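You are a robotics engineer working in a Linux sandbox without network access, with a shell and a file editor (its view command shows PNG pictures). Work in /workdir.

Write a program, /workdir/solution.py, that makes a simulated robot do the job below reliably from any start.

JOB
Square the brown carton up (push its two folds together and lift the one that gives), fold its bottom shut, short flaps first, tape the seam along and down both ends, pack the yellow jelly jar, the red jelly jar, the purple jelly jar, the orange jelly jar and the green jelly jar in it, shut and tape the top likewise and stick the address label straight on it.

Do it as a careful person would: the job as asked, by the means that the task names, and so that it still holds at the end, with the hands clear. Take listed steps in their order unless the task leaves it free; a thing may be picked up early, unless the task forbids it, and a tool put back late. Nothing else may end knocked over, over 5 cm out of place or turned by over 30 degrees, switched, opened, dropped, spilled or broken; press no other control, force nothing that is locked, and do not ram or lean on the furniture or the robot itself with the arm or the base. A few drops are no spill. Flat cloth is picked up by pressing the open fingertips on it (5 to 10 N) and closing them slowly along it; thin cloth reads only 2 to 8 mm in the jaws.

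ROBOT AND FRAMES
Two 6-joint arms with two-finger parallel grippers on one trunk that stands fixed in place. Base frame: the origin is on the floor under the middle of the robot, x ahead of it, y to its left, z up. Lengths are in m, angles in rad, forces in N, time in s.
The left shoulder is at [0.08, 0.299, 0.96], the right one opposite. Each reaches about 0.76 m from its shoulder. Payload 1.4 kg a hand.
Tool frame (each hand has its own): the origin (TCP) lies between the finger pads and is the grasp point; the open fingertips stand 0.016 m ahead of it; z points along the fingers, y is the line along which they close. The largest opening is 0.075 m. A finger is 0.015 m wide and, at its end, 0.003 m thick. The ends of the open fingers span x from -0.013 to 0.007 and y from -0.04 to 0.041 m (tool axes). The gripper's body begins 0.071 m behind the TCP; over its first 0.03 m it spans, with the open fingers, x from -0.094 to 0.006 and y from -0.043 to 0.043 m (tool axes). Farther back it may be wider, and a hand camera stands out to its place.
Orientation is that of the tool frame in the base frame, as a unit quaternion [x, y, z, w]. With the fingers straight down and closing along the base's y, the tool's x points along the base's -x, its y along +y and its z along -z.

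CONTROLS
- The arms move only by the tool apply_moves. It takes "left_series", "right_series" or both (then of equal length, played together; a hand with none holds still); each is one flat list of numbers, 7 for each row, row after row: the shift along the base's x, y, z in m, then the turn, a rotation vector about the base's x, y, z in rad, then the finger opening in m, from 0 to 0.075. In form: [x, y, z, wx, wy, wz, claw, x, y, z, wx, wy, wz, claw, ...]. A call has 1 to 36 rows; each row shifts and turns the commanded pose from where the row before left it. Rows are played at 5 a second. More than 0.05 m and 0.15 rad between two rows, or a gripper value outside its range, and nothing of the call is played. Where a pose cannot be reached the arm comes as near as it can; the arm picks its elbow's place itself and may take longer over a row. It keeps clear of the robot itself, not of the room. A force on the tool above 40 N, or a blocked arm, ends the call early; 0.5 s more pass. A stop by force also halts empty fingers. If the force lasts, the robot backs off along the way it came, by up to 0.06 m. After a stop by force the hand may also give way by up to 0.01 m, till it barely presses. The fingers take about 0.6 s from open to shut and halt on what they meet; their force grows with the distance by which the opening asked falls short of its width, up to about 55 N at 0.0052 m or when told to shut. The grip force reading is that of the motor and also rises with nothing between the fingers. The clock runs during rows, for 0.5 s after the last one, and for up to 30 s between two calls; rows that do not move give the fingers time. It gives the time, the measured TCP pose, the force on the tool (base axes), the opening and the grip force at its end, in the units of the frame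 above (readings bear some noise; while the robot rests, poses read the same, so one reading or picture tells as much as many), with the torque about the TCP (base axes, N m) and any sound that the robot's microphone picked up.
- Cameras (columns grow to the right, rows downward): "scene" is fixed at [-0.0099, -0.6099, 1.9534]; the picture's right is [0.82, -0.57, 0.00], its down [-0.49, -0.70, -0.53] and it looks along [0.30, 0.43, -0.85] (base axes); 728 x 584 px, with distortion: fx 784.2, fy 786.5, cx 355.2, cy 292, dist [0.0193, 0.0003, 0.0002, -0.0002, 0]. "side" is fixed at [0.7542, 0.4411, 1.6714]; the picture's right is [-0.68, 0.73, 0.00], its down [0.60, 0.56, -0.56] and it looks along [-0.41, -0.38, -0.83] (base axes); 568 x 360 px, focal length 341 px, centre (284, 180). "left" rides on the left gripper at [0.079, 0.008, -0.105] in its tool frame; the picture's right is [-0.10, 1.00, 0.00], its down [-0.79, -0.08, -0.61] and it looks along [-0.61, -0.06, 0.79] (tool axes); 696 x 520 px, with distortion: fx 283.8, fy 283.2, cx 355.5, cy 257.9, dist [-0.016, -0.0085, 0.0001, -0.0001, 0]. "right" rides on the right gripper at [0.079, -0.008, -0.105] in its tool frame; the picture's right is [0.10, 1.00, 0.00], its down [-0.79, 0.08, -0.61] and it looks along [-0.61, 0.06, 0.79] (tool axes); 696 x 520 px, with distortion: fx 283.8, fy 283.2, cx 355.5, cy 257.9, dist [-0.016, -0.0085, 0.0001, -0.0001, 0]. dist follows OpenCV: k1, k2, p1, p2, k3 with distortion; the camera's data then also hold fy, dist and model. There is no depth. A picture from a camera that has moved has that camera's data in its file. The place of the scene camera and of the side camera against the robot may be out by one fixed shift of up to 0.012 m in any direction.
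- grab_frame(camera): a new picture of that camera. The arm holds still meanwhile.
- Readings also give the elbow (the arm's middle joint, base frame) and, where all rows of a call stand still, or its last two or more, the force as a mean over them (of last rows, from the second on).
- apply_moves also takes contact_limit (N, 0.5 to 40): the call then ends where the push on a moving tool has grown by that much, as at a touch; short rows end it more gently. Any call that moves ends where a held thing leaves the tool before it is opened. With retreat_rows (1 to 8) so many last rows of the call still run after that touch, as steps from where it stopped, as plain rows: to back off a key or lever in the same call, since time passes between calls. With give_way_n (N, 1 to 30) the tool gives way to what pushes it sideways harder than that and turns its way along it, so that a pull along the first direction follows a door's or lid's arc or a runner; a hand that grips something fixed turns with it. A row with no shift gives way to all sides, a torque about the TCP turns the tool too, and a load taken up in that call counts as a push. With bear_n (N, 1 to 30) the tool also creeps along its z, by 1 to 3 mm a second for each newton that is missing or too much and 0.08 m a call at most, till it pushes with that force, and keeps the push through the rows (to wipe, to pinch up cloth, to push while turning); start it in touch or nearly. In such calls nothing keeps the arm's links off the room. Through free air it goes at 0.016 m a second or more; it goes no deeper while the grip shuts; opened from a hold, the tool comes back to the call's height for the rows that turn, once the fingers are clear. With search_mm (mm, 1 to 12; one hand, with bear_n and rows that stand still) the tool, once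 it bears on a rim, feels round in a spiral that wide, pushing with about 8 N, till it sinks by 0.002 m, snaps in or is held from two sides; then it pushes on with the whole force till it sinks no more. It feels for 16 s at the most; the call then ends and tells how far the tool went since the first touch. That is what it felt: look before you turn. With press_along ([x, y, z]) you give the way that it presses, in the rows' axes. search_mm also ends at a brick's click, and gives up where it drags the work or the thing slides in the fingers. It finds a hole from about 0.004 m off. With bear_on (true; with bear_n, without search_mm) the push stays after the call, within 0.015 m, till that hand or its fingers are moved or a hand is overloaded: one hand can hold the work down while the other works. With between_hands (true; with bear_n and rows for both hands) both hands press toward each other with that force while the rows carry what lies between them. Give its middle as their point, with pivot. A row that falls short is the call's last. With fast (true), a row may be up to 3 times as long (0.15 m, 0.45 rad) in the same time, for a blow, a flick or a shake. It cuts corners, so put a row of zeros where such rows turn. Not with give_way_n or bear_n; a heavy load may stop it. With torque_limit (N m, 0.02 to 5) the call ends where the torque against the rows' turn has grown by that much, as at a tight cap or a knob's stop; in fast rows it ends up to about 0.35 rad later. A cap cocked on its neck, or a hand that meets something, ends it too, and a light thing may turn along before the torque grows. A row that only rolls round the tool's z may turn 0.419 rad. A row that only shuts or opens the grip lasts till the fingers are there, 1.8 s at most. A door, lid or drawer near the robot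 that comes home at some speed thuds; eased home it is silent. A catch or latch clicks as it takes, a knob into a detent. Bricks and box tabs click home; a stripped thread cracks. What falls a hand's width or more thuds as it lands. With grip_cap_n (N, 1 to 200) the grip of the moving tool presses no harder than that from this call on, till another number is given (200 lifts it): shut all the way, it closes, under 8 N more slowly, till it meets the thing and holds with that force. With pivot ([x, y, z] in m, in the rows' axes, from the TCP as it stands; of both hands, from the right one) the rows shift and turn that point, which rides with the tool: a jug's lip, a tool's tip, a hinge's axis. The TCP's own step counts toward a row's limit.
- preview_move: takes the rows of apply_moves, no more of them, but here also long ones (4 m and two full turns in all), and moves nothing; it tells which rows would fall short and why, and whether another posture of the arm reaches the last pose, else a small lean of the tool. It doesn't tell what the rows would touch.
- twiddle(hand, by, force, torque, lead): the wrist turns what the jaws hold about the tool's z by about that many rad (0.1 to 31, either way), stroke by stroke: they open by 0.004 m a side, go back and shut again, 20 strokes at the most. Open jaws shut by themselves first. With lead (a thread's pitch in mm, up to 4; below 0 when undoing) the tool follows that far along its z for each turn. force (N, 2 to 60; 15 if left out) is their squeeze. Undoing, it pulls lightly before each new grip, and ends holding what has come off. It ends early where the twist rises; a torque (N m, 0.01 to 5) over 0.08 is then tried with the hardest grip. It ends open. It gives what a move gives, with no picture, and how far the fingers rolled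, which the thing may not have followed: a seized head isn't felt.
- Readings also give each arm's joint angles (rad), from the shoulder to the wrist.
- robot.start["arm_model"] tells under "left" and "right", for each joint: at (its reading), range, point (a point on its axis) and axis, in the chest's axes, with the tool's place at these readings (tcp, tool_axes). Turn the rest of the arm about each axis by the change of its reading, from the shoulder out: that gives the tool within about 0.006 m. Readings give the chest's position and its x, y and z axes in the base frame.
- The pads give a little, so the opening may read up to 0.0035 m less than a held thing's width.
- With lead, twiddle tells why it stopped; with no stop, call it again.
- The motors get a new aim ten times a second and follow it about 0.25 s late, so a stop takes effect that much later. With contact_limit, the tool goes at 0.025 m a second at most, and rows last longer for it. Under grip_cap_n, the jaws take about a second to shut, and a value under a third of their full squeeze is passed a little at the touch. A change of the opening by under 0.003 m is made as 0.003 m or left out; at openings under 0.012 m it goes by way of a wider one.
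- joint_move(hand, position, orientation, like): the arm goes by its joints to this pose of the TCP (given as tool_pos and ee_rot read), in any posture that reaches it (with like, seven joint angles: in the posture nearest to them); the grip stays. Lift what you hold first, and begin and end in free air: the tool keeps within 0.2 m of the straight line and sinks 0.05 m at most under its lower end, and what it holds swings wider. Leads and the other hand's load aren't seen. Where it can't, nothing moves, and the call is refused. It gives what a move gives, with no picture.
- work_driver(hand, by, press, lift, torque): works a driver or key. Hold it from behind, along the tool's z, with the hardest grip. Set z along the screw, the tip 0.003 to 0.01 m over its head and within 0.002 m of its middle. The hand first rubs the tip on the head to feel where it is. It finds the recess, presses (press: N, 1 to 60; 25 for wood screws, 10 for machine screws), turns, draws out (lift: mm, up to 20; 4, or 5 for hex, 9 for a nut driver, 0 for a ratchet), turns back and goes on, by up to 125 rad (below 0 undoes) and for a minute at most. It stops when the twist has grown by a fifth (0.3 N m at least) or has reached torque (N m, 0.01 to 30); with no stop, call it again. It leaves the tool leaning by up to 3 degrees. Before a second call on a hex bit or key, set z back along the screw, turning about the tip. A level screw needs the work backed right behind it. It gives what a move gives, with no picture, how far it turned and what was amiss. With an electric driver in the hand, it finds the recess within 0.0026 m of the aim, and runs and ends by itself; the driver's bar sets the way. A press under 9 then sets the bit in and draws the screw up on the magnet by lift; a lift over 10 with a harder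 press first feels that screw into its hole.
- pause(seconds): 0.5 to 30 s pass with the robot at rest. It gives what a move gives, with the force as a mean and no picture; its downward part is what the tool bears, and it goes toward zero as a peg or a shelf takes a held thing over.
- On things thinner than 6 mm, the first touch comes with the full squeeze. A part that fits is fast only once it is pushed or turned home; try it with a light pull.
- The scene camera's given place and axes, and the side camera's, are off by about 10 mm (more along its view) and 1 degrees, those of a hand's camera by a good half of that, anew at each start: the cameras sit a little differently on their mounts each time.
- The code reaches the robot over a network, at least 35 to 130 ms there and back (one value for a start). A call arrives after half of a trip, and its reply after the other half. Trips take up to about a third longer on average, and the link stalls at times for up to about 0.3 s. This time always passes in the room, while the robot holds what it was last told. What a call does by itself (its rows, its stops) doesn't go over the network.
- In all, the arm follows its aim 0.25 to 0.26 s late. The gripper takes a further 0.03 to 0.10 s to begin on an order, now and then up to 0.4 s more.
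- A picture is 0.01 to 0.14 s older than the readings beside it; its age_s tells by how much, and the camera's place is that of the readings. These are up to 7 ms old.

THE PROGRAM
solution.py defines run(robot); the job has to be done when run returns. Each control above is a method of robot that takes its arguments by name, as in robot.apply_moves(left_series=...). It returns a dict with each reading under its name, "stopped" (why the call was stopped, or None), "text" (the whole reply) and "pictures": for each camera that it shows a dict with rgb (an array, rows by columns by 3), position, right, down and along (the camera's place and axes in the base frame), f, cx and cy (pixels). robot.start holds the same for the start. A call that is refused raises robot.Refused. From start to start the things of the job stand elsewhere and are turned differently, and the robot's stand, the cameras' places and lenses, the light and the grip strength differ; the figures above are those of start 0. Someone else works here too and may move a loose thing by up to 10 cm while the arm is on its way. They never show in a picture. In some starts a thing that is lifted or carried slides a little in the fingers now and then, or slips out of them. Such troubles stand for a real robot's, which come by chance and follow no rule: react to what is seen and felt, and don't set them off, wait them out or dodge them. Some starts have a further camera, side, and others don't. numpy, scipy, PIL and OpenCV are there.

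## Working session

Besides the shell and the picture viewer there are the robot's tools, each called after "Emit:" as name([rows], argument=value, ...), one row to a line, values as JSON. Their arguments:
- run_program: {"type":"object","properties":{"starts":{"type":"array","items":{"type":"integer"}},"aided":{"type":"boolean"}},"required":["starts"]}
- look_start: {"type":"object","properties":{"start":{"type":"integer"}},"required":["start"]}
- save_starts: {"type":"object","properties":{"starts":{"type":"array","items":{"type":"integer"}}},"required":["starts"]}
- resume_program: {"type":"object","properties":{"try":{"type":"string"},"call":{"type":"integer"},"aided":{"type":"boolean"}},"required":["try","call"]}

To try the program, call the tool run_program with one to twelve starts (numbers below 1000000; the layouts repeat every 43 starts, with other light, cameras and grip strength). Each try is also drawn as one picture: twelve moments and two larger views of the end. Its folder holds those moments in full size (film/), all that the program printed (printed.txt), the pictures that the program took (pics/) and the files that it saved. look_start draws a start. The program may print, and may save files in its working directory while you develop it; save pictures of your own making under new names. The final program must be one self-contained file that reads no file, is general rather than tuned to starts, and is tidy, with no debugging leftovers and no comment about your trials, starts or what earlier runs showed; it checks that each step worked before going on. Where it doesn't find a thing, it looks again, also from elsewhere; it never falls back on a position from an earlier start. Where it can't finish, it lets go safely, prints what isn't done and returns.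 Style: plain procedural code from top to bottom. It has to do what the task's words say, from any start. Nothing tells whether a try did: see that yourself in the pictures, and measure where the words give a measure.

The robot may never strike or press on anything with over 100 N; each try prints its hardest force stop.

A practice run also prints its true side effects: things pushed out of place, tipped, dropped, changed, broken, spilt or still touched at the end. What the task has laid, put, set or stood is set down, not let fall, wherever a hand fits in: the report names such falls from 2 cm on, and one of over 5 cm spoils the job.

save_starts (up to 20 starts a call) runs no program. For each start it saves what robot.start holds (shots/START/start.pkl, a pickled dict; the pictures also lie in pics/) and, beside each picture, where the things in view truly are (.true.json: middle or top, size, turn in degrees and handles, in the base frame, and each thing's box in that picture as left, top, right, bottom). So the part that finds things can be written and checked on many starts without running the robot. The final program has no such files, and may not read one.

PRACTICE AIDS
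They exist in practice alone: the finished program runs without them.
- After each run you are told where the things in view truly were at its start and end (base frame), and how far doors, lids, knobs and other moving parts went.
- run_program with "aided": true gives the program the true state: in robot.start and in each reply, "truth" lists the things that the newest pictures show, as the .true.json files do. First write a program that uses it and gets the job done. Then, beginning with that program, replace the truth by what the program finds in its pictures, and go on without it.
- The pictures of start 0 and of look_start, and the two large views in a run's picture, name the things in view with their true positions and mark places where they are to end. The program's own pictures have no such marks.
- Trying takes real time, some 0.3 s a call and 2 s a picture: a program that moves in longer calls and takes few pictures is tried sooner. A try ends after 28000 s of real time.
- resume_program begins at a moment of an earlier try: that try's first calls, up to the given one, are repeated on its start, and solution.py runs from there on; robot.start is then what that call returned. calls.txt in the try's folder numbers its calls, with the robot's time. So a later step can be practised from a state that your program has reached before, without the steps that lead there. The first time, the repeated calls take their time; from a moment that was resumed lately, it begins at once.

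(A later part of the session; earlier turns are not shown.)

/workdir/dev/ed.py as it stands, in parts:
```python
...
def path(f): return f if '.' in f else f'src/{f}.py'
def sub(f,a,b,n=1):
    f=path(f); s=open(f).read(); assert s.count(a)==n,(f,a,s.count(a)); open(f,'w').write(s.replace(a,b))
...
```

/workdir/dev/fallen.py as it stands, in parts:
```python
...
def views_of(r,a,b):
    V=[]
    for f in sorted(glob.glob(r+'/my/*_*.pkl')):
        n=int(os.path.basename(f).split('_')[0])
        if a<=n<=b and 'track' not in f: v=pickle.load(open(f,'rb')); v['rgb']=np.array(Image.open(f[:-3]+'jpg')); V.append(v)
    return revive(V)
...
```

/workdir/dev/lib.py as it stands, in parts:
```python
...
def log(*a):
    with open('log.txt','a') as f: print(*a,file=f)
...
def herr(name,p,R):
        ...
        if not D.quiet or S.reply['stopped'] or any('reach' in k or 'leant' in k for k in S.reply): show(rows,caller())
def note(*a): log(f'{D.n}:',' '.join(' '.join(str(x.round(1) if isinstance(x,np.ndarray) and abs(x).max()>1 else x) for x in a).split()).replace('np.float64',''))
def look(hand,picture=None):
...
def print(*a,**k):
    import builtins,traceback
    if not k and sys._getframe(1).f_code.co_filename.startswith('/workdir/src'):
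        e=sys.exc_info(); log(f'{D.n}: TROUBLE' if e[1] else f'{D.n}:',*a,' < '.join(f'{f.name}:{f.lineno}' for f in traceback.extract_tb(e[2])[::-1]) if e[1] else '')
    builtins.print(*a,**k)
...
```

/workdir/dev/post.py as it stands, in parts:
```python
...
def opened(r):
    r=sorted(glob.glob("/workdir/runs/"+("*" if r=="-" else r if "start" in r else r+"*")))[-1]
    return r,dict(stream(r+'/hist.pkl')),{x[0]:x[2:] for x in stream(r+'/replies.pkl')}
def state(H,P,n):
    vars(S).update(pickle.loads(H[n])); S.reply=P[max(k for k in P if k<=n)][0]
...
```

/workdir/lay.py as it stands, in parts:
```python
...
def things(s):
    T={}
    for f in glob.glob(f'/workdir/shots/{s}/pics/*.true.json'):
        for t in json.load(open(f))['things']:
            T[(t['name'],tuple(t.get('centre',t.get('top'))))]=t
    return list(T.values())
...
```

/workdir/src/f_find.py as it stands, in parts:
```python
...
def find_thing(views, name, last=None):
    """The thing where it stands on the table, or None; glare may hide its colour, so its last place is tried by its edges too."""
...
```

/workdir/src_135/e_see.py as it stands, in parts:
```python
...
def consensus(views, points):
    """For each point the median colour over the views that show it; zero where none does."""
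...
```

```bash
cd /workdir; cat src/f_find.py; cat z.sh; ls runs/136_start206/my | tail; ls runs/136_start202/my | sed -n 20,30p
```

```text
# ---------------------------------------------------------------- finding the things

TABLE_LOW, TABLE_HIGH = (0.2, -0.8), (0.8, 0.72)
# Rows of hue, its tolerance, least and most saturation, least and most brightness; glare makes a lid pale.
COLOURS = {"yellow": [(48, 9, 0.5, 1.2, 0.35, 1.2)], "red": [(-2, 15, 0.3, 1.2, 0.15, 1.2), (-2, 8, 0.15, 1.2, 0.6, 1.2)],
           "purple": [(-62, 48, 0.15, 1.2, 0.08, 0.75)], "orange": [(27, 9, 0.53, 1.2, 0.4, 1.2), (23, 8, 0.15, 1.2, 0.75, 1.2)],
           "green": [(95, 30, 0.2, 1.2, 0.15, 1.2)], "brown": [(37, 20, 0.14, 0.65, 0.3, 1.2)],
           "white": [(0, 400, -1, 0.17, 0.55, 1.2)], "dark": [(0, 400, -1, 1.2, -1, 0.42)]}


def colour_match(rgb, name):
    h, s, v = cv2.split(cv2.cvtColor(rgb / 255, cv2.COLOR_RGB2HSV))
    margins = [[(tolerance - abs((h - hue + 180) % 360 - 180)) / 4, (s - pale) / 0.1, (vivid - s) / 0.1, (v - dim) / 0.1, (bright - v) / 0.1]
               for hue, tolerance, pale, vivid, dim, bright in COLOURS[name]]
    return np.clip(0.5 + np.min(margins, axis=1).max(0), 0, 1)


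def colour_layer(views, points, name):
    """How many of the views that show each point give it that colour, as a share."""
    total, count = 0, 0.3
    for view in views:
        pixels, shown = project(view, points)
        total, count = total + shown * colour_match(sample(view["smooth"], pixels), name), count + shown
    return total / count


def edge_layer(views, points):
    """How much of an edge the views agree on at each point, from 0 to 1."""
    top = consensus(views, points)
    slope = np.linalg.norm([ndimage.gaussian_filter(top, (0.8, 0.8, 0), order=o) for o in ((1, 0, 0), (0, 1, 0))], axis=(0, 3))
    return ndimage.gaussian_filter(slope ** 2 / (slope ** 2 + 4), 0.8)


def weighted(points, total):
    return np.column_stack([points[:, :2], np.full(len(points), total / len(points))])


def patch(x0, x1, y0, y1):
    return grid((x0 + 0.001, y0 + 0.001), (x1, y1), 0, 0.002).reshape(-1, 3)


def ring(x, y, inner, outer):
    points = patch(-outer, outer, -outer, outer)
    distance = np.linalg.norm(points, axis=1)
    return points[(distance >= inner) & (distance <= outer)] + (x, y, 0)


def window(near, z):
    return grid(*((TABLE_LOW, TABLE_HIGH) if near is None else (near[:2] - 0.3, near[:2] + 0.3)), z, 0.002)


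# The tape gun's frame: origin in the roller's middle, x away from the handle, y toward the roll, z along the roller.
# A jar's origin is in its foot; a fallen one's is in its middle, with x toward the lid.
# The label's origin is in its middle, with x toward the feeder's back.
GUN, LABEL, JARS = "tape gun", "address label", ("yellow", "red", "purple", "orange", "green")
FALLEN = {name: "fallen " + name for name in JARS}
ROLL, HANDLE = vec(-0.102, 0.0596, 0), (vec(-0.226, 0.0335, 0), np.eye(3), vec(0.063, 0.009, 0.0145))
JAR_RADIUS, JAR_HEIGHT, LABEL_HALF = 0.025, 0.065, vec(0.057, 0.038, 0)


def kind(height, edges, boxes, layer, patterns, yaws, spread, nudges=()):
    """How a thing lies on the table, its edges and body, and the colours that it shows from above at the layer's height."""
    return SimpleNamespace(height=height, edges=edges, boxes=boxes, layer=layer, patterns=patterns, yaws=yaws, spread=spread, nudges=nudges)


FEEDER_RIM = np.vstack([patch(-0.025, 0.075, 0.042, 0.056), patch(-0.025, 0.075, -0.056, -0.042), patch(0.062, 0.078, -0.042, 0.042)])
KINDS = {name: kind(0, [circle(EZ * JAR_HEIGHT, 0.0234), circle(EZ * 0.0525, 0.0234)], drum(EZ * JAR_HEIGHT / 2, 0.024, JAR_HEIGHT / 2), 0.064,
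                    {name: [weighted(ring(0, 0, 0, 0.023), 0.8), weighted(ring(0, 0, 0.028, 0.038), -0.55)],
                     "edge": [weighted(ring(0, 0, 0.021, 0.026), 0.6), weighted(ring(0, 0, 0, 0.016), -0.6)]}, [0], (0.005, 0.005, 0.001, 0.01))
         for name in JARS}
ON_ITS_SIDE = outline_at(-JAR_HEIGHT / 2 * EX, rot_y(np.pi / 2), KINDS["red"].edges + [circle(0.002 * EZ, 0.0245)], KINDS["red"].boxes)
KINDS.update({FALLEN[name]: kind(JAR_RADIUS, [ON_ITS_SIDE[:2]], ON_ITS_SIDE[2], JAR_RADIUS,
                                 {name: [weighted(patch(-0.032, 0.032, -0.024, 0.024), 1), weighted(ring(0, 0, 0.045, 0.055), -0.6)]},
                                 np.arange(0, 180, 15), (0.006, 0.006, 0.001, 10), [(0 * EX, a) for a in range(30, 360, 30)]) for name in JARS})
KINDS[GUN] = kind(0.029, [circle(ROLL + s * 0.025 * EZ, r, n) for s in (-1, 1) for r, n in ((0.053, 36), (0.0366, 24))]
                  + [circle(s * 0.025 * EZ, 0.011, 12) for s in (-1, 1)] + [box_edges([HANDLE], 3)],
                  [HANDLE] + drum(ROLL, 0.053, 0.025) + drum(0 * EZ, 0.011, 0.025), 0.05,
                  {"red": [weighted(ring(*ROLL[:2], 0, 0.034), 0.5), weighted(ring(*ROLL[:2], 0.04, 0.05), -0.4),
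                           weighted(patch(-0.28, -0.17, 0.024, 0.042), 0.5), weighted(patch(-0.28, -0.17, -0.001, 0.011), -0.2),
                           weighted(patch(-0.28, -0.17, 0.055, 0.067), -0.2)]}, np.arange(-60, 61, 2), (0.01, 0.01, 0.002, 3),
                  [(ROLL - rot_z(rad(a)) @ ROLL, a) for a in (-8, -4, 4, 8)])
KINDS[LABEL] = kind(0.075, [box_edges([(0 * EZ, np.eye(3), LABEL_HALF)])], [(vec(0.026, 0, -0.039), np.eye(3), vec(0.059, 0.06, 0.036))], 0.075,
                    {"white": [weighted(patch(-0.055, 0.055, -0.036, 0.036), 0.6), weighted(FEEDER_RIM, -0.3)], "dark": [weighted(FEEDER_RIM, 0.4)]},
                    np.arange(-70, 71, 2), (0.01, 0.01, 0.002, 3), [(0.006 * d, 0) for d in (EX, -EX, EY, -EY)])


def thing(name, p, R):
    overhang = [(0 * EZ, np.eye(3), LABEL_HALF + 0.003)] * (name == LABEL)
    return SimpleNamespace(p=p, R=R, boxes=boxes_at(p, R, KINDS[name].boxes + overhang))


def thing_outline(name, p, R):
    points, ways, boxes = outline_at(p, R, KINDS[name].edges, KINDS[name].boxes)
    return points, ways, boxes + (S.box.boxes if S.box and S.box.skew > 10 else [])


def lid_bonus(views, name, p):
    """A little for a lid at this place that has the jar's colour; much below zero if it has another jar's colour or place."""
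    if room_round(p, thing_boxes(name)) < -0.02:
        return -1
    shares = {jar: colour_layer(views, (p + ring(0, 0, 0, 0.018) + JAR_HEIGHT * EZ)[None], jar).mean() for jar in JARS}
    lead = shares.pop(name) - max(shares.values())
    return min(0.15 * lead, 1.5 * (lead + 0.1))


def find_thing(views, name, last=None):
    """The thing where it stands on the table, or None; glare may hide its colour, so its last place is tried by its edges too."""
    sort, near = KINDS[name], last and last.p
    points = window(near, S.table + sort.layer)
    layers = [colour_layer(views, points, what) if what in COLOURS else edge_layer(views, points) for what in sort.patterns]
    vacant = gaps(np.dstack([points[..., :2], points[..., 2] * 0 + S.table + 0.03, points[..., 2] * 0]), thing_boxes(name)) > 0.004
    pattern = [np.vstack(rows) for rows in sort.patterns.values()]
    peaks = best_matches([layer * vacant * (points[..., 0] < BACK + 0.05) for layer in layers], points, pattern, sort.yaws, 30)

    def fit(p, yaw, rough):
        x, score = fit_edges(views, lambda v: thing_outline(name, v[:3], rot_z(rad(v[3]))), [*p[:2], S.table + sort.height, yaw], sort.spread)
        return score + 0.5 * (rough - 0.4) + (name in JARS and lid_bonus(views, name, x[:3])), x[:3], x[3], rough

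    fits = [fit(peak[:2], *peak[2:]) for peak in peaks[:5]] + ([fit(last.p, yaw_of(last.R), 0.35)] if last else [])
    if not last and max(f[0] for f in fits) < 0.7:
        fits += [fit(peak[:2], *peak[2:]) for peak in peaks[5:]]
    _, p, yaw, rough = best = max(fits, key=lambda f: f[0])
    score, p, yaw, _ = max([best] + [fit(p + rot_z(rad(yaw)) @ by, yaw + a, rough) for by, a in sort.nudges], key=lambda f: f[0])
    note(name, round(score, 2), round(rough, 2))
    return thing(name, p, rot_z(rad(yaw))) if score - 0.5 * max(rough - 0.4, 0) > 0.45 else None


def carton_outline(box):
    return *box_edges(box.boxes), box.boxes


def numbers(box):
    return vec(*box.middle[:2], box.table, box.yaw, box.skew, *box.flaps)


def remade(box, x):
    return carton(*x[:5], x[5:], box.stance, box.under)


def fit_carton(views, box, spread):
    x, score = fit_edges(views, lambda v: carton_outline(remade(box, v)), numbers(box), spread)
    return remade(box, x), score


def find_flat_carton(views, table, table_spread):
    edges, _, boxes = carton_outline(carton(0, 0, 0, 0, 2, [0] * 4, LYING, 0))
    lines = edges[~hidden(edges, EZ, boxes)]
    pattern = [np.vstack([weighted(lines, 1), weighted(np.vstack([lines + 0.009 * c for c in CORNERS[::2]]), -1)]),
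               weighted(patch(-0.185, 0.185, -0.125, 0.125), 0.6)]
    points = window(None, table + 0.009)
    layers = [edge_layer(views, points), colour_layer(views, points, "brown")]
    fits = [fit_carton(views, carton(x, y, table, yaw, 2, [0] * 4, LYING, 0), [0.01, 0.01, table_spread, 2] + [0.1] * 5)
            for x, y, yaw, _ in best_matches(layers, points, pattern, np.arange(-150, -29, 1.5), 3)]
    box, score = max(fits, key=lambda fit: fit[1])
    note("flat", round(score, 2))
    return box if score > 0.45 else None


def place_scene_camera(view):
    """Learns the fixed camera's errors from the edges of the things that the hands' cameras have found."""
    parts = [carton_outline(S.box)] + [thing_outline(name, t.p, t.R) for name, t in S.things.items()]
    points, ways, boxes = np.vstack([p[0] for p in parts]), np.vstack([p[1] for p in parts]), [b for p in parts for b in p[2]]
    shown = ~hidden(points, view["place"], boxes)
    points, ways, middle = points[shown] - view["place"], ways[shown], S.box.middle - view["place"]

    def seen_as(x):
        """x: the camera's shift, then its turn beyond that which keeps it on the carton."""
        Q = turn(x[3:] - np.cross(middle, x[:3]) / (middle @ middle))
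        return view["place"] + (points - x[:3]) @ Q, ways @ Q, [], Q

    trials = [np.r_[0, 0, 0, view["axes"] @ (a, b, 0)] for a in np.arange(-0.04, 0.041, 0.005) for b in np.arange(-0.04, 0.041, 0.005)]
    trials.sort(key=lambda x: -agreement([view], seen_as(x)[:3], 3))
    x, score = max((fit_edges([view], lambda v: seen_as(v)[:3], x, [0.02] * 6, (5, 4, 3, 3, 2, 2, 1.5, 1.2)) for x in trials[:6]), key=lambda fit: fit[1])
    S.errors[SCENE] = np.r_[x[:3], rotvec(seen_as(x)[3])]
    note("scene", round(score, 2), S.errors[SCENE])


def shrunk(view, by):
    smooth, free = (cv2.resize(a.astype(np.float32), None, fx=1 / by, fy=1 / by, interpolation=cv2.INTER_AREA) for a in (view["smooth"], view["free"]))
    return dict(view, smooth=smooth, free=free > 0.99, f=view["f"] / by, fy=view.get("fy", view["f"]) / by,
                cx=(view["cx"] + 0.5) / by - 0.5, cy=(view["cy"] + 0.5) / by - 0.5)


def follow_carton(views, box, place, yaw, skew, flaps):
    """The carton that the pictures show near the expected one, given how far each of its measures may be off."""
    spread = vec(place, place, 0.0015 if box.stance == LYING else 0.0002, yaw, skew, *np.broadcast_to(flaps, 4)) + 1e-4
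    rough = [shrunk(v, 3) if v["hand"] in HANDS else v for v in views]

    def worth(x, pictures, tolerance):
        return agreement(pictures, carton_outline(remade(box, x)), tolerance) - 0.002 * (((x - numbers(box)) / spread) ** 2).sum()

    def fit(x, pictures, scales):
        return fit_edges(pictures, lambda v: carton_outline(remade(box, v)), x, np.minimum(spread, [0.01, 0.01, 1, 3, 4, 5, 5, 5, 5]), scales)[0]

    def with_best_flaps(x, pictures):
        for k in 5 + np.flatnonzero(spread[5:] > 2):
            trials = [np.r_[x[:k], a, x[k + 1:]] for a in numbers(box)[k] + np.arange(-2.5 * spread[k], 2.5 * spread[k], 3) if -20 < a < 109]
            x = max([x] + trials, key=lambda t: worth(t, pictures, 1.5))
        return x

    starts = numbers(box) + spread * np.random.default_rng(0).normal(size=(int(20 + 6000 * place), 9)) * vec(1, 1, 0, 1, 1, 0, 0, 0, 0)
    starts = sorted([numbers(box), *starts], key=lambda x: -worth(x, rough, 4))[:8]
    starts = sorted((fit(x, rough, (4, 3, 2, 1.5)) for x in starts), key=lambda x: -worth(x, rough, 1.5))[:3]
    fits = [fit(fit(with_best_flaps(x, rough), rough, (2, 1.5)), views, (3, 2, 1.5, 1.2)) for x in starts]
    x = max(fits, key=lambda t: worth(t, views, 1.5))
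    return remade(box, x), agreement(views, carton_outline(remade(box, x)))
#!/bin/bash
# z.sh scale file:l,t,r,b ...   (files in newest run's my/, or run/file)
R=$(ls -d /workdir/runs/* | sort -V | tail -1); python3 - $R "$@" <<'P'
import sys,glob
from PIL import Image,ImageDraw
R=sys.argv[1]; sc=float(sys.argv[2]); ims=[]
for a in sys.argv[3:]:
    f,_,b=a.partition(':')
    fs=sorted(glob.glob('/workdir/runs/'+f.split('/')[0]+'*/my/'+f.split('/')[1]+'*.jpg') if '/' in f else glob.glob(R+'/my/'+f+'*.jpg'))
    for f in fs:
        im=Image.open(f)
        if b: im=im.crop(tuple(map(int,b.split(','))))
        im=im.resize((int(im.width*sc),int(im.height*sc)),Image.LANCZOS); ImageDraw.Draw(im).text((2,2),f.split('/')[-1],fill='yellow'); ims.append(im)
x=y=h=0; pos=[]
for im in ims:
    if x and x+im.width>1500: x=0; y+=h; h=0
    pos.append((x,y)); x+=im.width; h=max(h,im.height)
o=Image.new('RGB',(max(p[0]+i.width for p,i in zip(pos,ims)),y+h))
for p,im in zip(pos,ims): o.paste(im,p)
o.save('/workdir/v/m.png')
P
149_scene.jpg
149_scene.pkl
152_right.jpg
152_right.pkl
153_scene.jpg
153_scene.pkl
157_right.jpg
157_right.pkl
158_scene.jpg
158_scene.pkl
020_right.pkl
023_left.jpg
023_left.pkl
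024_right.jpg
024_right.pkl
027_left.jpg
027_left.pkl
028_right.jpg
028_right.pkl
031_left.jpg
031_left.pkl
```

```bash
cd /workdir; cat src/e_see.py src/h_look.py
```

```text
# ---------------------------------------------------------------- seeing

def project(view, points):
    """Pixels of points, and which of them the picture shows beside the arms."""
    local = (points - view["place"]) @ view["axes"]
    xy = local[..., :2] / np.maximum(local[..., 2:], 0.02)
    K, dist = lens(view)
    r2 = np.minimum((xy * xy).sum(-1, keepdims=True), 3)
    pixels = xy * (1 + dist[0] * r2 + dist[1] * r2 * r2) * (K[0, 0], K[1, 1]) + K[:2, 2]
    index = np.clip(pixels + 0.5, 0, np.array(view["free"].shape[::-1]) - 1).astype(int)
    return pixels, view["free"][index[..., 1], index[..., 0]] & (local[..., 2] > 0.03)


def free_pixels(view):
    """Where neither the arms nor the picture's border are in the way."""
    free = np.zeros(view["rgb"].shape[:2], np.uint8)
    free[4:-4, 4:-4] = 1
    around = np.vstack([np.eye(3), -np.eye(3), CORNERS / np.sqrt(3)])
    outlines = [project(dict(view, free=free), ball[:3] + around * (ball[3] * 1.1 + 0.002))[0] for ball in view["arms"]
                if (ball[:3] - view["place"]) @ view["axes"][:, 2] > ball[3] + 0.02]
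    if view["hand"] in HANDS:
        errors = S.errors[view["hand"]]
        tool = dict(view, place=view["mount"][0] + errors[6:9], axes=turn(errors[9:]) @ view["mount"][1], free=free)
        inner, outer = view["claw"] / 2 - 0.003, view["claw"] / 2 + 0.004
        finger = np.array([(0.009, inner, 0.017), (0.009, outer + 0.002, 0.017), (-0.012, inner, 0.017), (-0.09, inner, -0.04),
                           (-0.09, outer + 0.03, -0.04), (0.01, outer + 0.032, -0.038), (0.01, inner, -0.05), (0.01, outer + 0.03, -0.055)])
        palm = np.array([(x, y, z) for x in (-0.094, 0.01) for y in (-0.055, 0.055) for z in (-0.04, -0.085)])
        outlines += [project(tool, part)[0] for part in (finger, finger * (1, -1, 1), palm)]
    for outline in outlines:
        cv2.fillConvexPoly(free, cv2.convexHull(outline.astype(np.int32)), 0)
    return free > 0


def sample(image, pixels):
    flat = pixels.reshape(-1, pixels.shape[-2], 2).astype(np.float32)
    return cv2.remap(image, flat, None, cv2.INTER_LINEAR).reshape(pixels.shape[:-1] + image.shape[2:])


def grid(low, high, z, step):
    x, y = np.meshgrid(np.arange(low[0], high[0], step), np.arange(low[1], high[1], step), indexing="ij")
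    return np.stack([x, y, np.full_like(x, z)], -1)


def consensus(views, points):
    """For each point the median colour over the views that show it; zero where none does."""
    layers, count = np.zeros((len(views), *points.shape), np.float32), 0
    for view, layer in zip(views, layers):
        pixels, shown = project(view, points)
        layer[:] = np.where(shown[..., None], sample(view["smooth"], pixels), np.inf)
        count = count + shown[None, ..., None]
    layers.sort(axis=0)
    middle = np.take_along_axis(layers, np.maximum(count - 1, 0) // 2, 0) + np.take_along_axis(layers, count // 2, 0)
    return np.where(count > 0, middle / 2, 0)[0]


# An outline is a set of points on edges, the edges' directions, and boxes that can hide them.

CORNERS = np.array([(a, b, c) for a in (-1, 1) for b in (-1, 1) for c in (-1, 1)], float)
ALONG_EDGE = np.array([-0.75, -0.45, -0.15, 0.15, 0.45, 0.75])
EDGE_POINTS = np.array([np.roll([t, a, b], k) for k in range(3) for a in (-1, 1) for b in (-1, 1) for t in ALONG_EDGE])
EDGE_WAYS = np.repeat(np.eye(3), 4 * len(ALONG_EDGE), axis=0)


def box_edges(boxes, sides=2):
    count = 4 * len(ALONG_EDGE) * sides
    return (np.vstack([m + (EDGE_POINTS[:count] * half) @ A.T for m, A, half in boxes]),
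            np.vstack([EDGE_WAYS[:count] @ A.T for _, A, _ in boxes]))


def circle(middle, radius, count=24):
    a = np.linspace(0, 2 * np.pi, count, endpoint=False)
    return middle + radius * np.column_stack([np.cos(a), np.sin(a), 0 * a]), np.column_stack([-np.sin(a), np.cos(a), 0 * a])


def drum(middle, radius, half_height):
    """Boxes that fill an upright cylinder."""
    return [(middle, rot_z(a), vec(0.92 * radius, 0.38 * radius, half_height)) for a in np.arange(4) * np.pi / 4]


def outline_at(p, R, edges, boxes):
    return np.vstack([e[0] for e in edges]) @ R.T + p, np.vstack([e[1] for e in edges]) @ R.T, boxes_at(p, R, boxes)


def boxes_at(p, R, boxes):
    return [(p + R @ middle, R @ axes, half) for middle, axes, half in boxes]


def hidden(points, eye, boxes):
    out = np.zeros(len(points), bool)
    for middle, axes, half in boxes:
        start, way = (points - middle) @ axes, (eye - points) @ axes + 1e-9
        a, b = (0.0003 - half - start) / way, (half - 0.0003 - start) / way
        out |= np.maximum(np.minimum(a, b).max(1), 0) < np.minimum(np.maximum(a, b).min(1), 1)
    return out


def across_edges(view, outline, reach):
    """The outline's visible points: which they are, their pixels, the normals there, and how much edge lies along these."""
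    points, ways, boxes = outline
    pixels, shown = project(view, points)
    along = project(view, points + 0.001 * ways)[0] - pixels
    length = np.linalg.norm(along, axis=1, keepdims=True)
    keep = np.flatnonzero(shown & (length[:, 0] > 0.15) & ~hidden(points, view["place"], boxes))
    along = along[keep] / length[keep]
    normal = along[:, ::-1] * (1, -1)
    if not len(keep):
        return keep, pixels[keep], normal, np.zeros((0, 2 * reach + 1))
    line = pixels[keep, None] + np.arange(-reach - 1, reach + 2)[:, None] * normal[:, None]
    colours = np.array([sample(view["smooth"], line + t * along[:, None]) for t in (-4, -2, 0, 2, 4)])
    steps = colours[:, :, 2:] - colours[:, :, :-2]
    strength = np.maximum(np.linalg.norm(steps.mean(0), axis=2) - np.linalg.norm(steps.std(0), axis=2), 0)
    index = np.clip(line[:, 1:-1], 0, np.array(view["free"].shape[::-1]) - 1).astype(int)
    return keep, pixels[keep], normal, strength * view["free"][index[..., 1], index[..., 0]]


def support(views, outline, tolerance=1.5):
    """Which points lie on an edge in the pictures (0 to 1), summed over the views, and in how many they are visible."""
    found, visible = np.zeros((2, len(outline[0])))
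    reach = int(2 * tolerance) + 1
    for view in views:
        keep, _, _, strength = across_edges(view, outline, reach + 1)
        found[keep] += (edge_peaks(strength) * np.exp(-0.5 * (np.arange(-reach, reach + 1) / tolerance) ** 2)).max(1, initial=0)
        visible[keep] += 1
    return found, visible


def edge_peaks(strength):
    inner = strength[:, 1:-1]
    return inner ** 2 / (inner ** 2 + 36) * (inner >= np.maximum(strength[:, :-2], strength[:, 2:]))


def agreement(views, outline, tolerance=1.5):
    found, visible = support(views, outline, tolerance)
    return found.sum() / (visible.sum() + 5)


def fit_edges(views, shape, x, spread, scales=(4, 3, 3, 2, 1.5, 1.2)):
    """Tunes the numbers x, each about as far as its spread, till shape(x) lies on the pictures' edges."""
    x0, spread = np.array(x, float), np.array(spread, float)
    z = np.zeros(len(x0))
    for scale in scales:
        outline = shape(x0 + z * spread)
        moved = np.array([shape(x0 + (z + 0.01 * d) * spread)[0] for d in np.eye(len(z))])
        reach = int(2.5 * scale) + 1
        offsets, slopes, peaks = np.arange(-reach, reach + 1), [], []
        for view in views:
            keep, pixels, normal, strength = across_edges(view, outline, reach + 1)
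            slopes.append(np.einsum("kni,ni->nk", project(view, moved[:, keep])[0] - pixels, normal) / 0.01)
            peaks.append(edge_peaks(strength))
        slopes, peaks, change = np.vstack(slopes), np.vstack(peaks), np.zeros(len(z))
        for _ in range(4):
            weight = peaks * np.exp(-0.5 * ((offsets - (slopes @ change)[:, None]) / scale) ** 2)
            weight /= (weight.sum(1, keepdims=True) + 0.25) * (scale + 2) ** 2
            change = np.linalg.solve(slopes.T @ (slopes * weight.sum(1, keepdims=True)) + np.eye(len(z)), slopes.T @ (weight @ offsets) - z)
        z += change
    return x0 + z * spread, agreement(views, shape(x0 + z * spread))


def best_matches(layers, points, pattern, yaws, count):
    """Slides and turns a pattern (for each top-down layer, rows of x, y and weight); gives x, y, yaw and score of its best places."""
    step = points[1, 0, 0] - points[0, 0, 0]
    size = int(max(np.hypot(*rows[:, :2].T).max() for rows in pattern) / step) + 2
    best, best_yaw = np.full((2, *points.shape[:2]), -1.0)
    for yaw in yaws:
        score = 0
        for layer, rows in zip(layers, pattern):
            kernel = np.zeros((2 * size + 1, 2 * size + 1), np.float32)
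            np.add.at(kernel, tuple(np.round(rows[:, :2] @ rot_z(rad(yaw))[:2, :2].T / step).astype(int).T + size), rows[:, 2])
            score = score + cv2.filter2D(layer.astype(np.float32), -1, kernel, borderType=cv2.BORDER_CONSTANT)
        best_yaw[score > best], best = yaw, np.maximum(best, score)
    peaks = np.dstack([points[..., :2], best_yaw, best])[best == ndimage.maximum_filter(best, 7)]
    return peaks[np.argsort(-peaks[:, 3])[:count]]


# ---------------------------------------------------------------- looking

CAMERAS, USUAL_TABLE, LEAST_TABLE = (LEFT, RIGHT, SCENE), 0.735, {LEFT: 0.41, RIGHT: 0.55}


def rest_pose(hand, aside=0.28):
    """Out of the way, with the camera on the working place."""
    return vec(0.28, aside * SIDE[hand], S.table + 0.27), pointing(-45 * SIDE[hand], 22)


def rest(*hands, aside=0.28):
    for hand in hands:
        travel(hand, pose(hand, *rest_pose(hand, aside), 0.0 if S.grip[hand] else WIDE))


def look_around():
    """Pictures from many sides, taken with the hands that hold nothing."""
    views = []
    for hand in (h for h in HANDS if not busy(h)):
        for entry in SURVEY[1:7]:
            if spare(hand, [survey_pose(hand, *entry)], carton_boxes(), other_arm(hand)) >= 1:
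                with suppress(Trouble):
                    travel(hand, survey_pose(hand, *entry))
                    views.append(look(hand))
        rest(hand)
    return views + [look(SCENE)]


def survey():
    S.table = USUAL_TABLE
    views = calibrate()
    for _ in range(2):
        S.box = S.box or find_flat_carton(views, S.table, 0.01)
        S.table = S.box.table if S.box else S.table
        for name in (GUN, LABEL, "green", "purple", "red", "yellow", "orange"):
            found = S.things.get(name) or find_thing(views, name)
            if found:
                S.things[name] = found
        missing = [called(name) for name in (GUN, LABEL, *JARS) if name not in S.things] + ["carton"] * (not S.box)
        if not missing:
            break
        views += [v for v in look_around() if v["hand"] in HANDS]
    else:
        raise Trouble("not found: " + ", ".join(missing))
    S.reach = {h: max(LEAST_TABLE[h], *(SIDE[h] * S.things[name].p[1] for name in JARS)) for h in HANDS}
    rest(*HANDS)
    place_scene_camera(look(SCENE))


def other_stances(box):
    """How the carton may have come to rest instead, as long as it is empty."""
    if box.skew < 25 or any(S.packed.values()):
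        return []
    taped = box.under > 45 or S.tape_holds
    shapes = [(0, LYING, 90 * taped), (0, STANDING, 90 * taped)] + [(90, STANDING, 0)] * taped
    return [carton(*(body(box) - rot_z(rad(box.yaw))[:, 1] * WALL / 2 * (stance == LYING))[:2], box.table, box.yaw, box.skew, [flaps] * 4, stance, under)
            for flaps, stance, under in shapes if (stance, under) != (box.stance, box.under)]


def see_carton(place=0.008, yaw=3, skew=0, flaps=0, cameras=CAMERAS):
    """Brings what is known of the carton up to date; tells how far it is from where it was thought to be."""
    def moved():
        return np.linalg.norm(box.middle - S.box.middle) + 0.1 * abs(rad(box.yaw - S.box.yaw))

    expect(table=S.table)
    S.views = [look(c) for c in cameras]
    box, score = follow_carton(S.views, S.box, place, yaw, skew, flaps)
    if score < 0.42:
        S.views = [look(c) for c in CAMERAS]
        box, score = max([(box, score)] + [follow_carton(S.views, guess, 0.05, 15, 2 * skew, 2 * np.asarray(flaps))
                                           for guess in [S.box, *other_stances(S.box)]], key=lambda fit: fit[1])
    if score < (0.33 if moved() < 0.025 else 0.42):
        raise Trouble("the carton is not to be seen")
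    distance, S.box = moved(), box
    return distance


def expect(**changes):
    """Notes what a step should have done to the carton."""
    box = S.box
    S.box = carton(**{**dict(x=box.middle[0], y=box.middle[1], table=box.table, yaw=box.yaw, skew=box.skew, flaps=box.flaps,
                             stance=box.stance, under=box.under), **changes})
```

```bash
cd /workdir; ./z.sh 0.7 136_start206/152 136_start206/157 136_start206/158 136_start201/148 136_start203/123 136_start202/043; ls runs/136_start202/my | sed -n 32,42p;  ls runs/136_start203/my | tail -8; ls runs/136_start201/my | tail -8
```

```text
032_right.pkl
035_left.jpg
035_left.pkl
036_right.jpg
036_right.pkl
040_scene.jpg
040_scene.pkl
043_left.jpg
043_left.pkl
044_scene.jpg
044_scene.pkl
119_right.jpg
119_right.pkl
120_scene.jpg
120_scene.pkl
123_right.jpg
123_right.pkl
124_scene.jpg
124_scene.pkl
143_right.jpg
143_right.pkl
144_scene.jpg
144_scene.pkl
148_right.jpg
148_right.pkl
149_scene.jpg
149_scene.pkl
```

View /workdir/v/m.png

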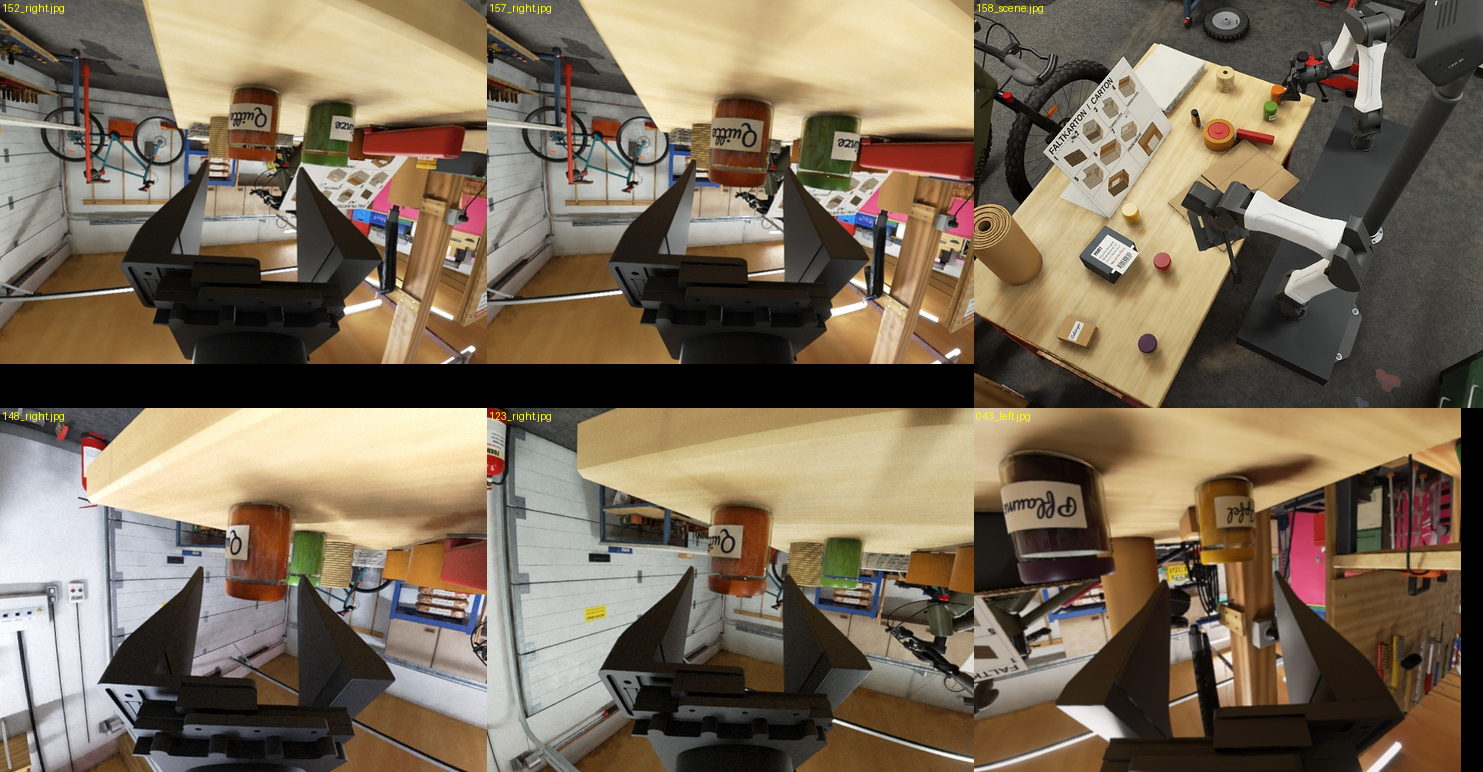

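```bash
cd /workdir; cat dev/fallen.py; grep -h " park " runs/13[345]*/log.txt | awk '{print $5}' | sort -n | uniq -c | tr '\n' ' '; cat src/p_job.py
```

```text
"fallen.py RUN from to name : finder on saved pictures"
import sys; sys.path.insert(0,'/workdir/dev')
from post import *
def views_of(r,a,b):
    V=[]
    for f in sorted(glob.glob(r+'/my/*_*.pkl')):
        n=int(os.path.basename(f).split('_')[0])
        if a<=n<=b and 'track' not in f: v=pickle.load(open(f,'rb')); v['rgb']=np.array(Image.open(f[:-3]+'jpg')); V.append(v)
    return revive(V)
if __name__=='__main__':
    import lib; lib.note=lambda *a:print(*a,end=' | ')
    r,H,P=opened(sys.argv[1]); a,b=int(sys.argv[2]),int(sys.argv[3]); state(H,P,b); name=sys.argv[4]; V=views_of(r,a,b)
    for form in (name,FALLEN[name]):
        t=time.time(); f=find_thing(V,form); print(len(V),f and (f.p.round(3),round(yaw_of(f.R))),'%.1fs'%(time.time()-t))
    print([(t2m(t['centre']).round(3),t['yaw'],{k:v for k,v in t.items() if k not in('name','centre','yaw','box','size')}) for t in S.reply['truth'] if t['name']=='jelly jar' and t['tilt']>45])
     32 0       3 16       8 24       1 28       1 36       1 44       2 48       1 52       1 56 

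# ---------------------------------------------------------------- after a trouble

def back_off(hand):
    """Takes the hand off the work; it lets go of all but a thing that it carries."""
    if S.grip[hand] and not (holds_gun(hand) or holds_jar(hand) or S.grip[hand].name == LABEL):
        S.things[S.grip[hand].name] = S.taken_from[S.grip[hand].name]
        unhold(hand)
    ease(hand)
    if not S.grip[hand] and holds(hand, -1, 1):
        move(hand, *[pose(hand, claw=opening(hand) + 0.015)] * 3)
    p, R = where(hand)
    inside = S.box and S.box.stance == STANDING and (abs(tip_in(S.box, hand)[:2]) < (HALF_LENGTH, HALF_WIDTH)).all()
    if inside or S.grip[hand]:
        shift(hand, max(0.08, S.box.middle[2] + 0.13 - p[2]) * EZ, speed=0.08)
    else:
        shift(hand, 0.06 * unit(EZ - 2 * R[:, 2]), speed=0.08)


def put_back(hand):
    if S.grip[hand].name == GUN:
        put_gun_back()
    elif S.grip[hand].name in JARS:
        stand_jar(hand, S.taken_from[S.grip[hand].name].p)
    elif S.grip[hand].name != LABEL:
        put_jar(hand, S.taken_from[S.grip[hand].name].p, S.taken_from[S.grip[hand].name].R)


def withdraw():
    """Empties the hands and takes them out of the way, as far as that can be done."""
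    for hand in HANDS:
        with suppress(Trouble):
            back_off(hand)
    for hand in sorted(HANDS, key=lambda h: bool(S.grip[h])):
        with suppress(Trouble):
            if S.grip[hand]:
                put_back(hand)
            rest(hand)


def short_flaps_covered():
    return S.box.flaps[NEAR_FLAP] > 15 or S.box.flaps[FAR_FLAP] > 22


def see_carton_anew():
    """Bent flaps that no tape holds have sprung half way up, but the short ones may be wedged, or lie under the long ones."""
    loose = S.box.stance == STANDING and not S.tape_holds
    if loose:
        expect(flaps=S.bent * (0.7, 0.7, 0.5, 0.5))
    see_carton(0.015, 6, 8 * (S.box.skew > 10), vec(14, 14, 10, 10) * loose)
    if loose and short_flaps_covered():
        expect(flaps=[86, 86, *S.box.flaps[2:]])
        see_carton(0.005, 2, 2, (0, 0, 4, 4))


def persist(step, *arguments):
    """Does a step; after a trouble it takes the hands away, looks at the carton again and tries anew."""
    for S.attempt in range(7):
        try:
            if S.attempt and S.box:
                see_carton_anew()
            return step(*arguments)
        except (Trouble, ValueError) as trouble:
            print(f"{step.__name__.replace('_', ' ')}: {trouble}")
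            withdraw()
    raise Trouble("a step failed again and again")


# ---------------------------------------------------------------- the job

def square_carton():
    if S.box.skew < 25:
        clear_the_way()
        open_up()
    if S.box.stance == LYING:
        stand_up()


def fold_short_flaps():
    hold_far_flap(False)
    if S.box.skew < 80:
        square_up()
    else:
        travel(LEFT, before_flap(LEFT_FLAP, *LEFT_TOUCH))
        see_carton(0.005, 2)
    bend_left_flap()
    draw_into_place()
    change_holding_hand()
    fold_right_flap()
    straddle_short_flaps()


def fold_shut():
    """Goes on from wherever the flaps stand."""
    if not S.tape_holds:
        covered = short_flaps_covered()
        draw_into_place(covered)
        if not covered:
            fold_short_flaps()
        elif S.box.flaps[NEAR_FLAP] < 15:
            press_short_flaps()
        if S.box.flaps[NEAR_FLAP] < 35:
            bend_long_flaps()
        else:
            fold_near_flap()
        shut_far_flap()
        unfold(LEFT, NEAR_FLAP, *NEAR_TOUCH)
    shut_near_flap()


def shut_and_tape():
    if RIGHT in S.untaped:
        put_gun_back()
        fold_shut()
        tape_right_half()
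        S.untaped.remove(RIGHT)
        lift_off(LEFT)
        rest(LEFT)
    if LEFT in S.untaped:
        tape_left_half()
        S.untaped.remove(LEFT)
        rest(RIGHT)
    put_gun_back()
    rest(RIGHT)
    expect(flaps=[90] * 4)
    see_carton(0.005, 2, 2)
    S.untaped = {hand for hand in HANDS if tape_missing(hand)}
    if S.untaped:
        raise Trouble("the tape does not cover the seam")


def turn_over():
    if S.box.under < 45:
        push_away()
        tip_over()
    if S.box.stance == LYING:
        stand_up()
        let_go_of_flap(RIGHT)
    if S.box.under < 45:
        raise Trouble("the carton is still upside down")
    S.untaped, S.tape_holds, S.bent = set(HANDS), False, np.zeros(4)
    expect(flaps=[0] * 4, skew=90)
    rest(RIGHT)


def stick_label():
    if not (S.grip[LEFT] or S.label_on):
        push_away()
        push_to_the_left()
        turn_for_label()
        make_room_for_label()
        take_label()
    if not S.label_on:
        lay_label()
    wipe_label()


STEPS = [("finding the things", survey), ("squaring the carton up", square_carton), ("shutting and taping the bottom", shut_and_tape),
         ("turning the carton over", turn_over), *[(f"packing the {name} jar", pack_jar, name) for name in JARS],
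         ("shutting and taping the top", shut_and_tape), ("sticking the label on", stick_label)]


def run(robot):
    begin(robot)
    for done, (title, *step) in enumerate(STEPS):
        note("STEP", done, title)
        try:
            persist(*step)
        except Trouble:
            print("Not done: " + ", ".join(title for title, *_ in STEPS[done:]))
            return
    print("The carton is packed, taped and labelled.")
```

```bash
cd /workdir; cat dev/post.py | head -20; cat > dev/close.py <<'P'
"close.py NNN… : replays the close looks at jars"
import sys; sys.path.insert(0,'/workdir/dev')
from fallen import *
import lib,re
N=[]; lib.note=lambda *a:N.append(a)
low=os.environ.get('LOW')
for pat in sys.argv[1:]:
  for d in sorted(glob.glob(f'/workdir/runs/{pat}*')):
    r,H,P=opened(os.path.basename(d)); t=open(d+'/log.txt').read()
    for n,name in sorted({(int(a),b) for a,b in re.findall(r'^(\d+): (yellow|red|purple|orange|green) [\d.]+ [\d.]+$',t,re.M)}):
        if not (glob.glob(f'{d}/my/{n:03d}_scene.pkl') and glob.glob(f'{d}/my/{n-1:03d}_[lr]*.pkl')): continue
        V=views_of(r,n-1,n)
        for k in range(n,n-8,-1):
            state(H,P,k)
            if name in S.things: break
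        else: continue
        old=S.things.pop(name); h=V[0]['place'][2]-S.table
        if low and h>float(low): continue
        N.clear(); f=find_thing(V,name,old); out=f"{os.path.basename(d)} {n} {name} h{h:.3f} {N[-1][1:]} {f and ((f.p-old.p)*1000).round()} {f and herr(name,f.p,f.R)}"
        print(' '.join(out.replace('np.float64','').split()),flush=True)
P
LOW=0.14 python3 dev/close.py 136 135 134
```

```text
"post.py RUN(e.g. 105_start17 or - for newest) from to : tips in the carton's frame (mm), miss from aim, forces, truth per call"
import sys; sys.path.insert(0,'/workdir/dev')
from lib import *
def stream(f):
    f=open(f,'rb')
    try:
        while 1: yield pickle.load(f)
    except EOFError: pass
def opened(r):
    r=sorted(glob.glob("/workdir/runs/"+("*" if r=="-" else r if "start" in r else r+"*")))[-1]
    return r,dict(stream(r+'/hist.pkl')),{x[0]:x[2:] for x in stream(r+'/replies.pkl')}
def state(H,P,n):
    vars(S).update(pickle.loads(H[n])); S.reply=P[max(k for k in P if k<=n)][0]
if __name__=='__main__':
    r,H,P=opened(sys.argv[1]); last={}
    for n in range(int(sys.argv[2]),int(sys.argv[3])+1):
        if n not in P or n not in H: continue
        state(H,P,n); o=f"{n} {P[n][1] if len(P[n])>1 else ''} "; b=ground(S.box) if S.box.stance == LYING and not os.environ.get('B') else S.box
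        for h in HANDS:
            p,R=where(h); t=tip_in(b,h); a=(S.aim[h][0]+S.aim[h][1]@TIP-b.middle)@b.axesTraceback (most recent call last):
  File "/workdir/dev/close.py", line 12, in <module>
    V=views_of(r,n-1,n)
  File "/workdir/dev/fallen.py", line 9, in views_of
    return revive(V)
  File "/workdir/dev/lib.py", line 79, in revive
    v['free']=free_pixels(v)
              ~~~~~~~~~~~^^^
  File "/workdir/src/e_see.py", line 24, in free_pixels
    errors = S.errors[view["hand"]]
             ^^^^^^^^
AttributeError: 'types.SimpleNamespace' object has no attribute 'errors'
```

```bash
cd /workdir; sed -i 's/        V=views_of(r,n-1,n)/        state(H,P,n); V=views_of(r,n-1,n)/' dev/close.py; time LOW=0.14 python3 dev/close.py 136 135 134
```

```text
136_start200 44 red h0.059 ((0.65), (0.42)) [ 1. 1. -0.] [0 -1 2]
136_start200 49 red h0.038 ((0.59), 0.35) [ 2. 3. -1.] [2 1 1]
136_start201 44 yellow h0.063 ((0.66), 0.35) [-0. -0. -0.] [0 1 1]
136_start201 48 yellow h0.043 ((0.57), 0.35) [ 0. 2. -1.] [1 3 0]
136_start201 144 orange h0.063 ((0.73), (0.63)) [1. 0. 0.] [-1 -4 1]
136_start201 149 orange h0.043 ((0.51), (0.43)) [239. 259. -1.] [123 273 0]
136_start202 44 yellow h0.061 ((0.36), (0.34)) None None
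136_start202 88 yellow h0.060 ((0.36), (0.34)) None None
136_start202 132 yellow h0.063 ((0.29), 0.35) None None
136_start202 176 yellow h0.063 ((0.39), (0.29)) None None
136_start202 226 orange h0.071 ((0.74), (0.37)) [-0. 0. 0.] [0 3 1]
136_start202 230 orange h0.052 ((0.59), 0.35) [ 1. -0. 0.] [1 2 1]
136_start203 44 yellow h0.071 ((0.89), (0.69)) [ 0. -0. -0.] [1 0 2]
136_start203 48 yellow h0.045 ((0.69), (0.35)) [ 1. -0. 0.] [2 0 2]
136_start203 120 orange h0.064 ((0.64), (0.5)) [1. 1. 0.] [5 4 2]
136_start203 124 orange h0.045 ((0.56), (0.49)) [-22. 57. -1.] [-18 60 1]
136_start204 44 yellow h0.070 ((0.55), 0.35) [0. 0. 0.] [1 -4 2]
136_start204 48 yellow h0.048 ((0.55), (0.44)) [ 3. -1. -0.] [4 -5 1]
136_start204 229 orange h0.063 ((0.87), (0.71)) [ 0. 0. -0.] [1 -1 2]
136_start204 234 orange h0.041 ((0.64), 0.35) [ 0. -0. -1.] [1 -2 1]
136_start205 44 yellow h0.063 ((0.67), (0.49)) [-0. -0. -0.] [0 1 1]
136_start205 49 yellow h0.043 ((0.54), 0.35) [-1. 2. 0.] [-2 3 1]
136_start206 44 red h0.071 ((0.94), (0.61)) [ 0. -1. 0.] [0 1 2]
136_start206 49 red h0.044 ((0.84), (0.61)) [ 1. 0. -0.] [1 2 2]
136_start206 153 orange h0.059 ((0.84), (0.71)) [ 0. -1. -0.] [0 1 2]
136_start206 158 orange h0.041 ((0.71), (0.43)) [ -19. -208. -1.] [-20 -206 2]
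136_start207 44 red h0.063 ((0.86), (0.59)) [-0. 0. -0.] [-1 0 2]
136_start207 48 red h0.043 ((0.85), (0.62)) [ 1. 1. -1.] [0 2 1]
135_start192 44 yellow h0.129 ((0.96), (0.74)) [ 0. 0. -0.] [0 -1 0]
134_start138 44 yellow h0.114 ((0.86), (0.71)) [-0. 0. 0.] [5 2 0]
real	0m15.767s
user	0m15.264s
sys	0m0.561s
```

```bash
cd /workdir; cat dev/ed.py; grep -n "consensus\|colour_layer\|edge_layer" src/*.py | cut -c1-140; python3 - <<'P'
import sys; sys.path.insert(0,'dev')
from ed import *
sub('f_find','''    """How many of the views that show each point give it that colour, as a share."""
    total, count = 0, 0.3
    for view in views:
''','''    """How many of the views that show each point from above give it that colour, as a share."""
    total, count = np.zeros(points.shape[:-1]), 0.3
    for view in overlooking(views, points):
''')
sub('f_find','top = consensus(views, points)','top = consensus(overlooking(views, points), points)')
sub('f_find','def colour_layer(','''def overlooking(views, points):
    return [view for view in views if view["place"][2] > points[..., 2].max() + 0.04]


def colour_layer(''')
P
time LOW=0.14 python3 dev/close.py 136 135 134
```

```text
import os; os.chdir('/workdir')
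def path(f): return f if '.' in f else f'src/{f}.py'
def sub(f,a,b,n=1):
    f=path(f); s=open(f).read(); assert s.count(a)==n,(f,a,s.count(a)); open(f,'w').write(s.replace(a,b))
def swap(f,first,nxt,new):
    "replace from `first` up to (not including) `nxt` (None: end of file)"
    f=path(f); s=open(f).read(); i=s.index(first); j=s.index(nxt,i+1) if nxt else len(s); open(f,'w').write(s[:i]+new+s[j:])
src/e_see.py:46:def consensus(views, points):
src/f_find.py:20:def colour_layer(views, points, name):
src/f_find.py:29:def edge_layer(views, points):
src/f_find.py:31:    top = consensus(views, points)
src/f_find.py:103:    shares = {jar: colour_layer(views, (p + ring(0, 0, 0, 0.018) + JAR_HEIGHT * EZ)[None], jar).mean() for jar in JARS}
src/f_find.py:112:    layers = [colour_layer(views, points, what) if what in COLOURS else edge_layer(views, points) for what in sort.pattern
src/f_find.py:153:    layers = [edge_layer(views, points), colour_layer(views, points, "brown")]
src/o_label.py:30:    return colour_layer(views, p + patch(-0.045, 0.045, -0.03, 0.03)[None] @ R.T, "white").mean()
136_start200 44 red h0.059 ((0.92), (0.79)) [ 1. 1. -0.] [0 -1 2]
136_start200 49 red h0.038 ((0.53), 0.35) [ 2. 3. -1.] [2 1 1]
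136_start201 44 yellow h0.063 ((0.61), 0.35) [-0. -0. -0.] [0 1 1]
136_start201 48 yellow h0.043 ((0.54), 0.35) [ 0. 2. -1.] [1 3 0]
136_start201 144 orange h0.063 ((0.76), (0.73)) [3. 1. 0.] [2 -3 1]
136_start201 149 orange h0.043 ((0.55), (0.47)) [21. 91. -0.] [19 87 1]
136_start202 44 yellow h0.061 ((0.45), 0.35) None None
136_start202 88 yellow h0.060 ((0.48), 0.35) [ 1. -0. -1.] [1 -2 0]
136_start202 132 yellow h0.063 ((0.61), 0.35) [ 1. -2. -1.] [1 -5 0]
136_start202 176 yellow h0.063 ((0.62), 0.35) [ 0. -2. -1.] [1 -4 0]
136_start202 226 orange h0.071 ((0.88), (0.66)) [ 1. -1. -0.] [1 2 1]
136_start202 230 orange h0.052 ((0.6), 0.35) [ 1. -0. 0.] [1 2 1]
136_start203 44 yellow h0.071 ((1.1), (1.0)) [ 0. -0. 0.] [1 1 2]
136_start203 48 yellow h0.045 ((0.7), 0.35) [ 1. -1. 0.] [2 0 2]
136_start203 120 orange h0.064 ((0.5), (0.38)) [-11. 67. -1.] [-7 69 1]
136_start203 124 orange h0.045 ((0.49), (0.35)) [-22. 57. -1.] [-18 60 1]
136_start204 44 yellow h0.070 ((0.76), (0.66)) [0. 0. 0.] [1 -4 2]
136_start204 48 yellow h0.048 ((0.79), (0.79)) [-0. 3. -0.] [1 -1 1]
136_start204 229 orange h0.063 ((0.96), (0.84)) [-0. 0. -0.] [1 -1 2]
136_start204 234 orange h0.041 ((0.61), 0.35) [ 0. -0. -1.] [1 -2 1]
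136_start205 44 yellow h0.063 ((0.95), (0.9)) [-0. -0. -0.] [0 1 1]
136_start205 49 yellow h0.043 ((0.57), 0.35) [-1. 2. 0.] [-2 3 1]
136_start206 44 red h0.071 ((1.17), (1.02)) [ 0. -1. 0.] [0 1 2]
136_start206 49 red h0.044 ((0.82), (0.59)) [ 2. 0. -0.] [2 2 2]
136_start206 153 orange h0.059 ((0.94), (0.83)) [-0. -0. 0.] [-1 2 2]
136_start206 158 orange h0.041 ((0.71), (0.43)) [ -19. -208. -1.] [-20 -206 2]
136_start207 44 red h0.063 ((0.75), (0.47)) [-0. 0. -0.] [-1 0 2]
136_start207 48 red h0.043 ((0.65), 0.35) [ 1. 0. -1.] [0 1 1]
135_start192 44 yellow h0.129 ((0.96), (0.74)) [ 0. 0. -0.] [0 -1 0]
134_start138 44 yellow h0.114 ((0.86), (0.71)) [-0. 0. 0.] [5 2 0]
real	0m14.409s
user	0m14.213s
sys	0m0.331s
```

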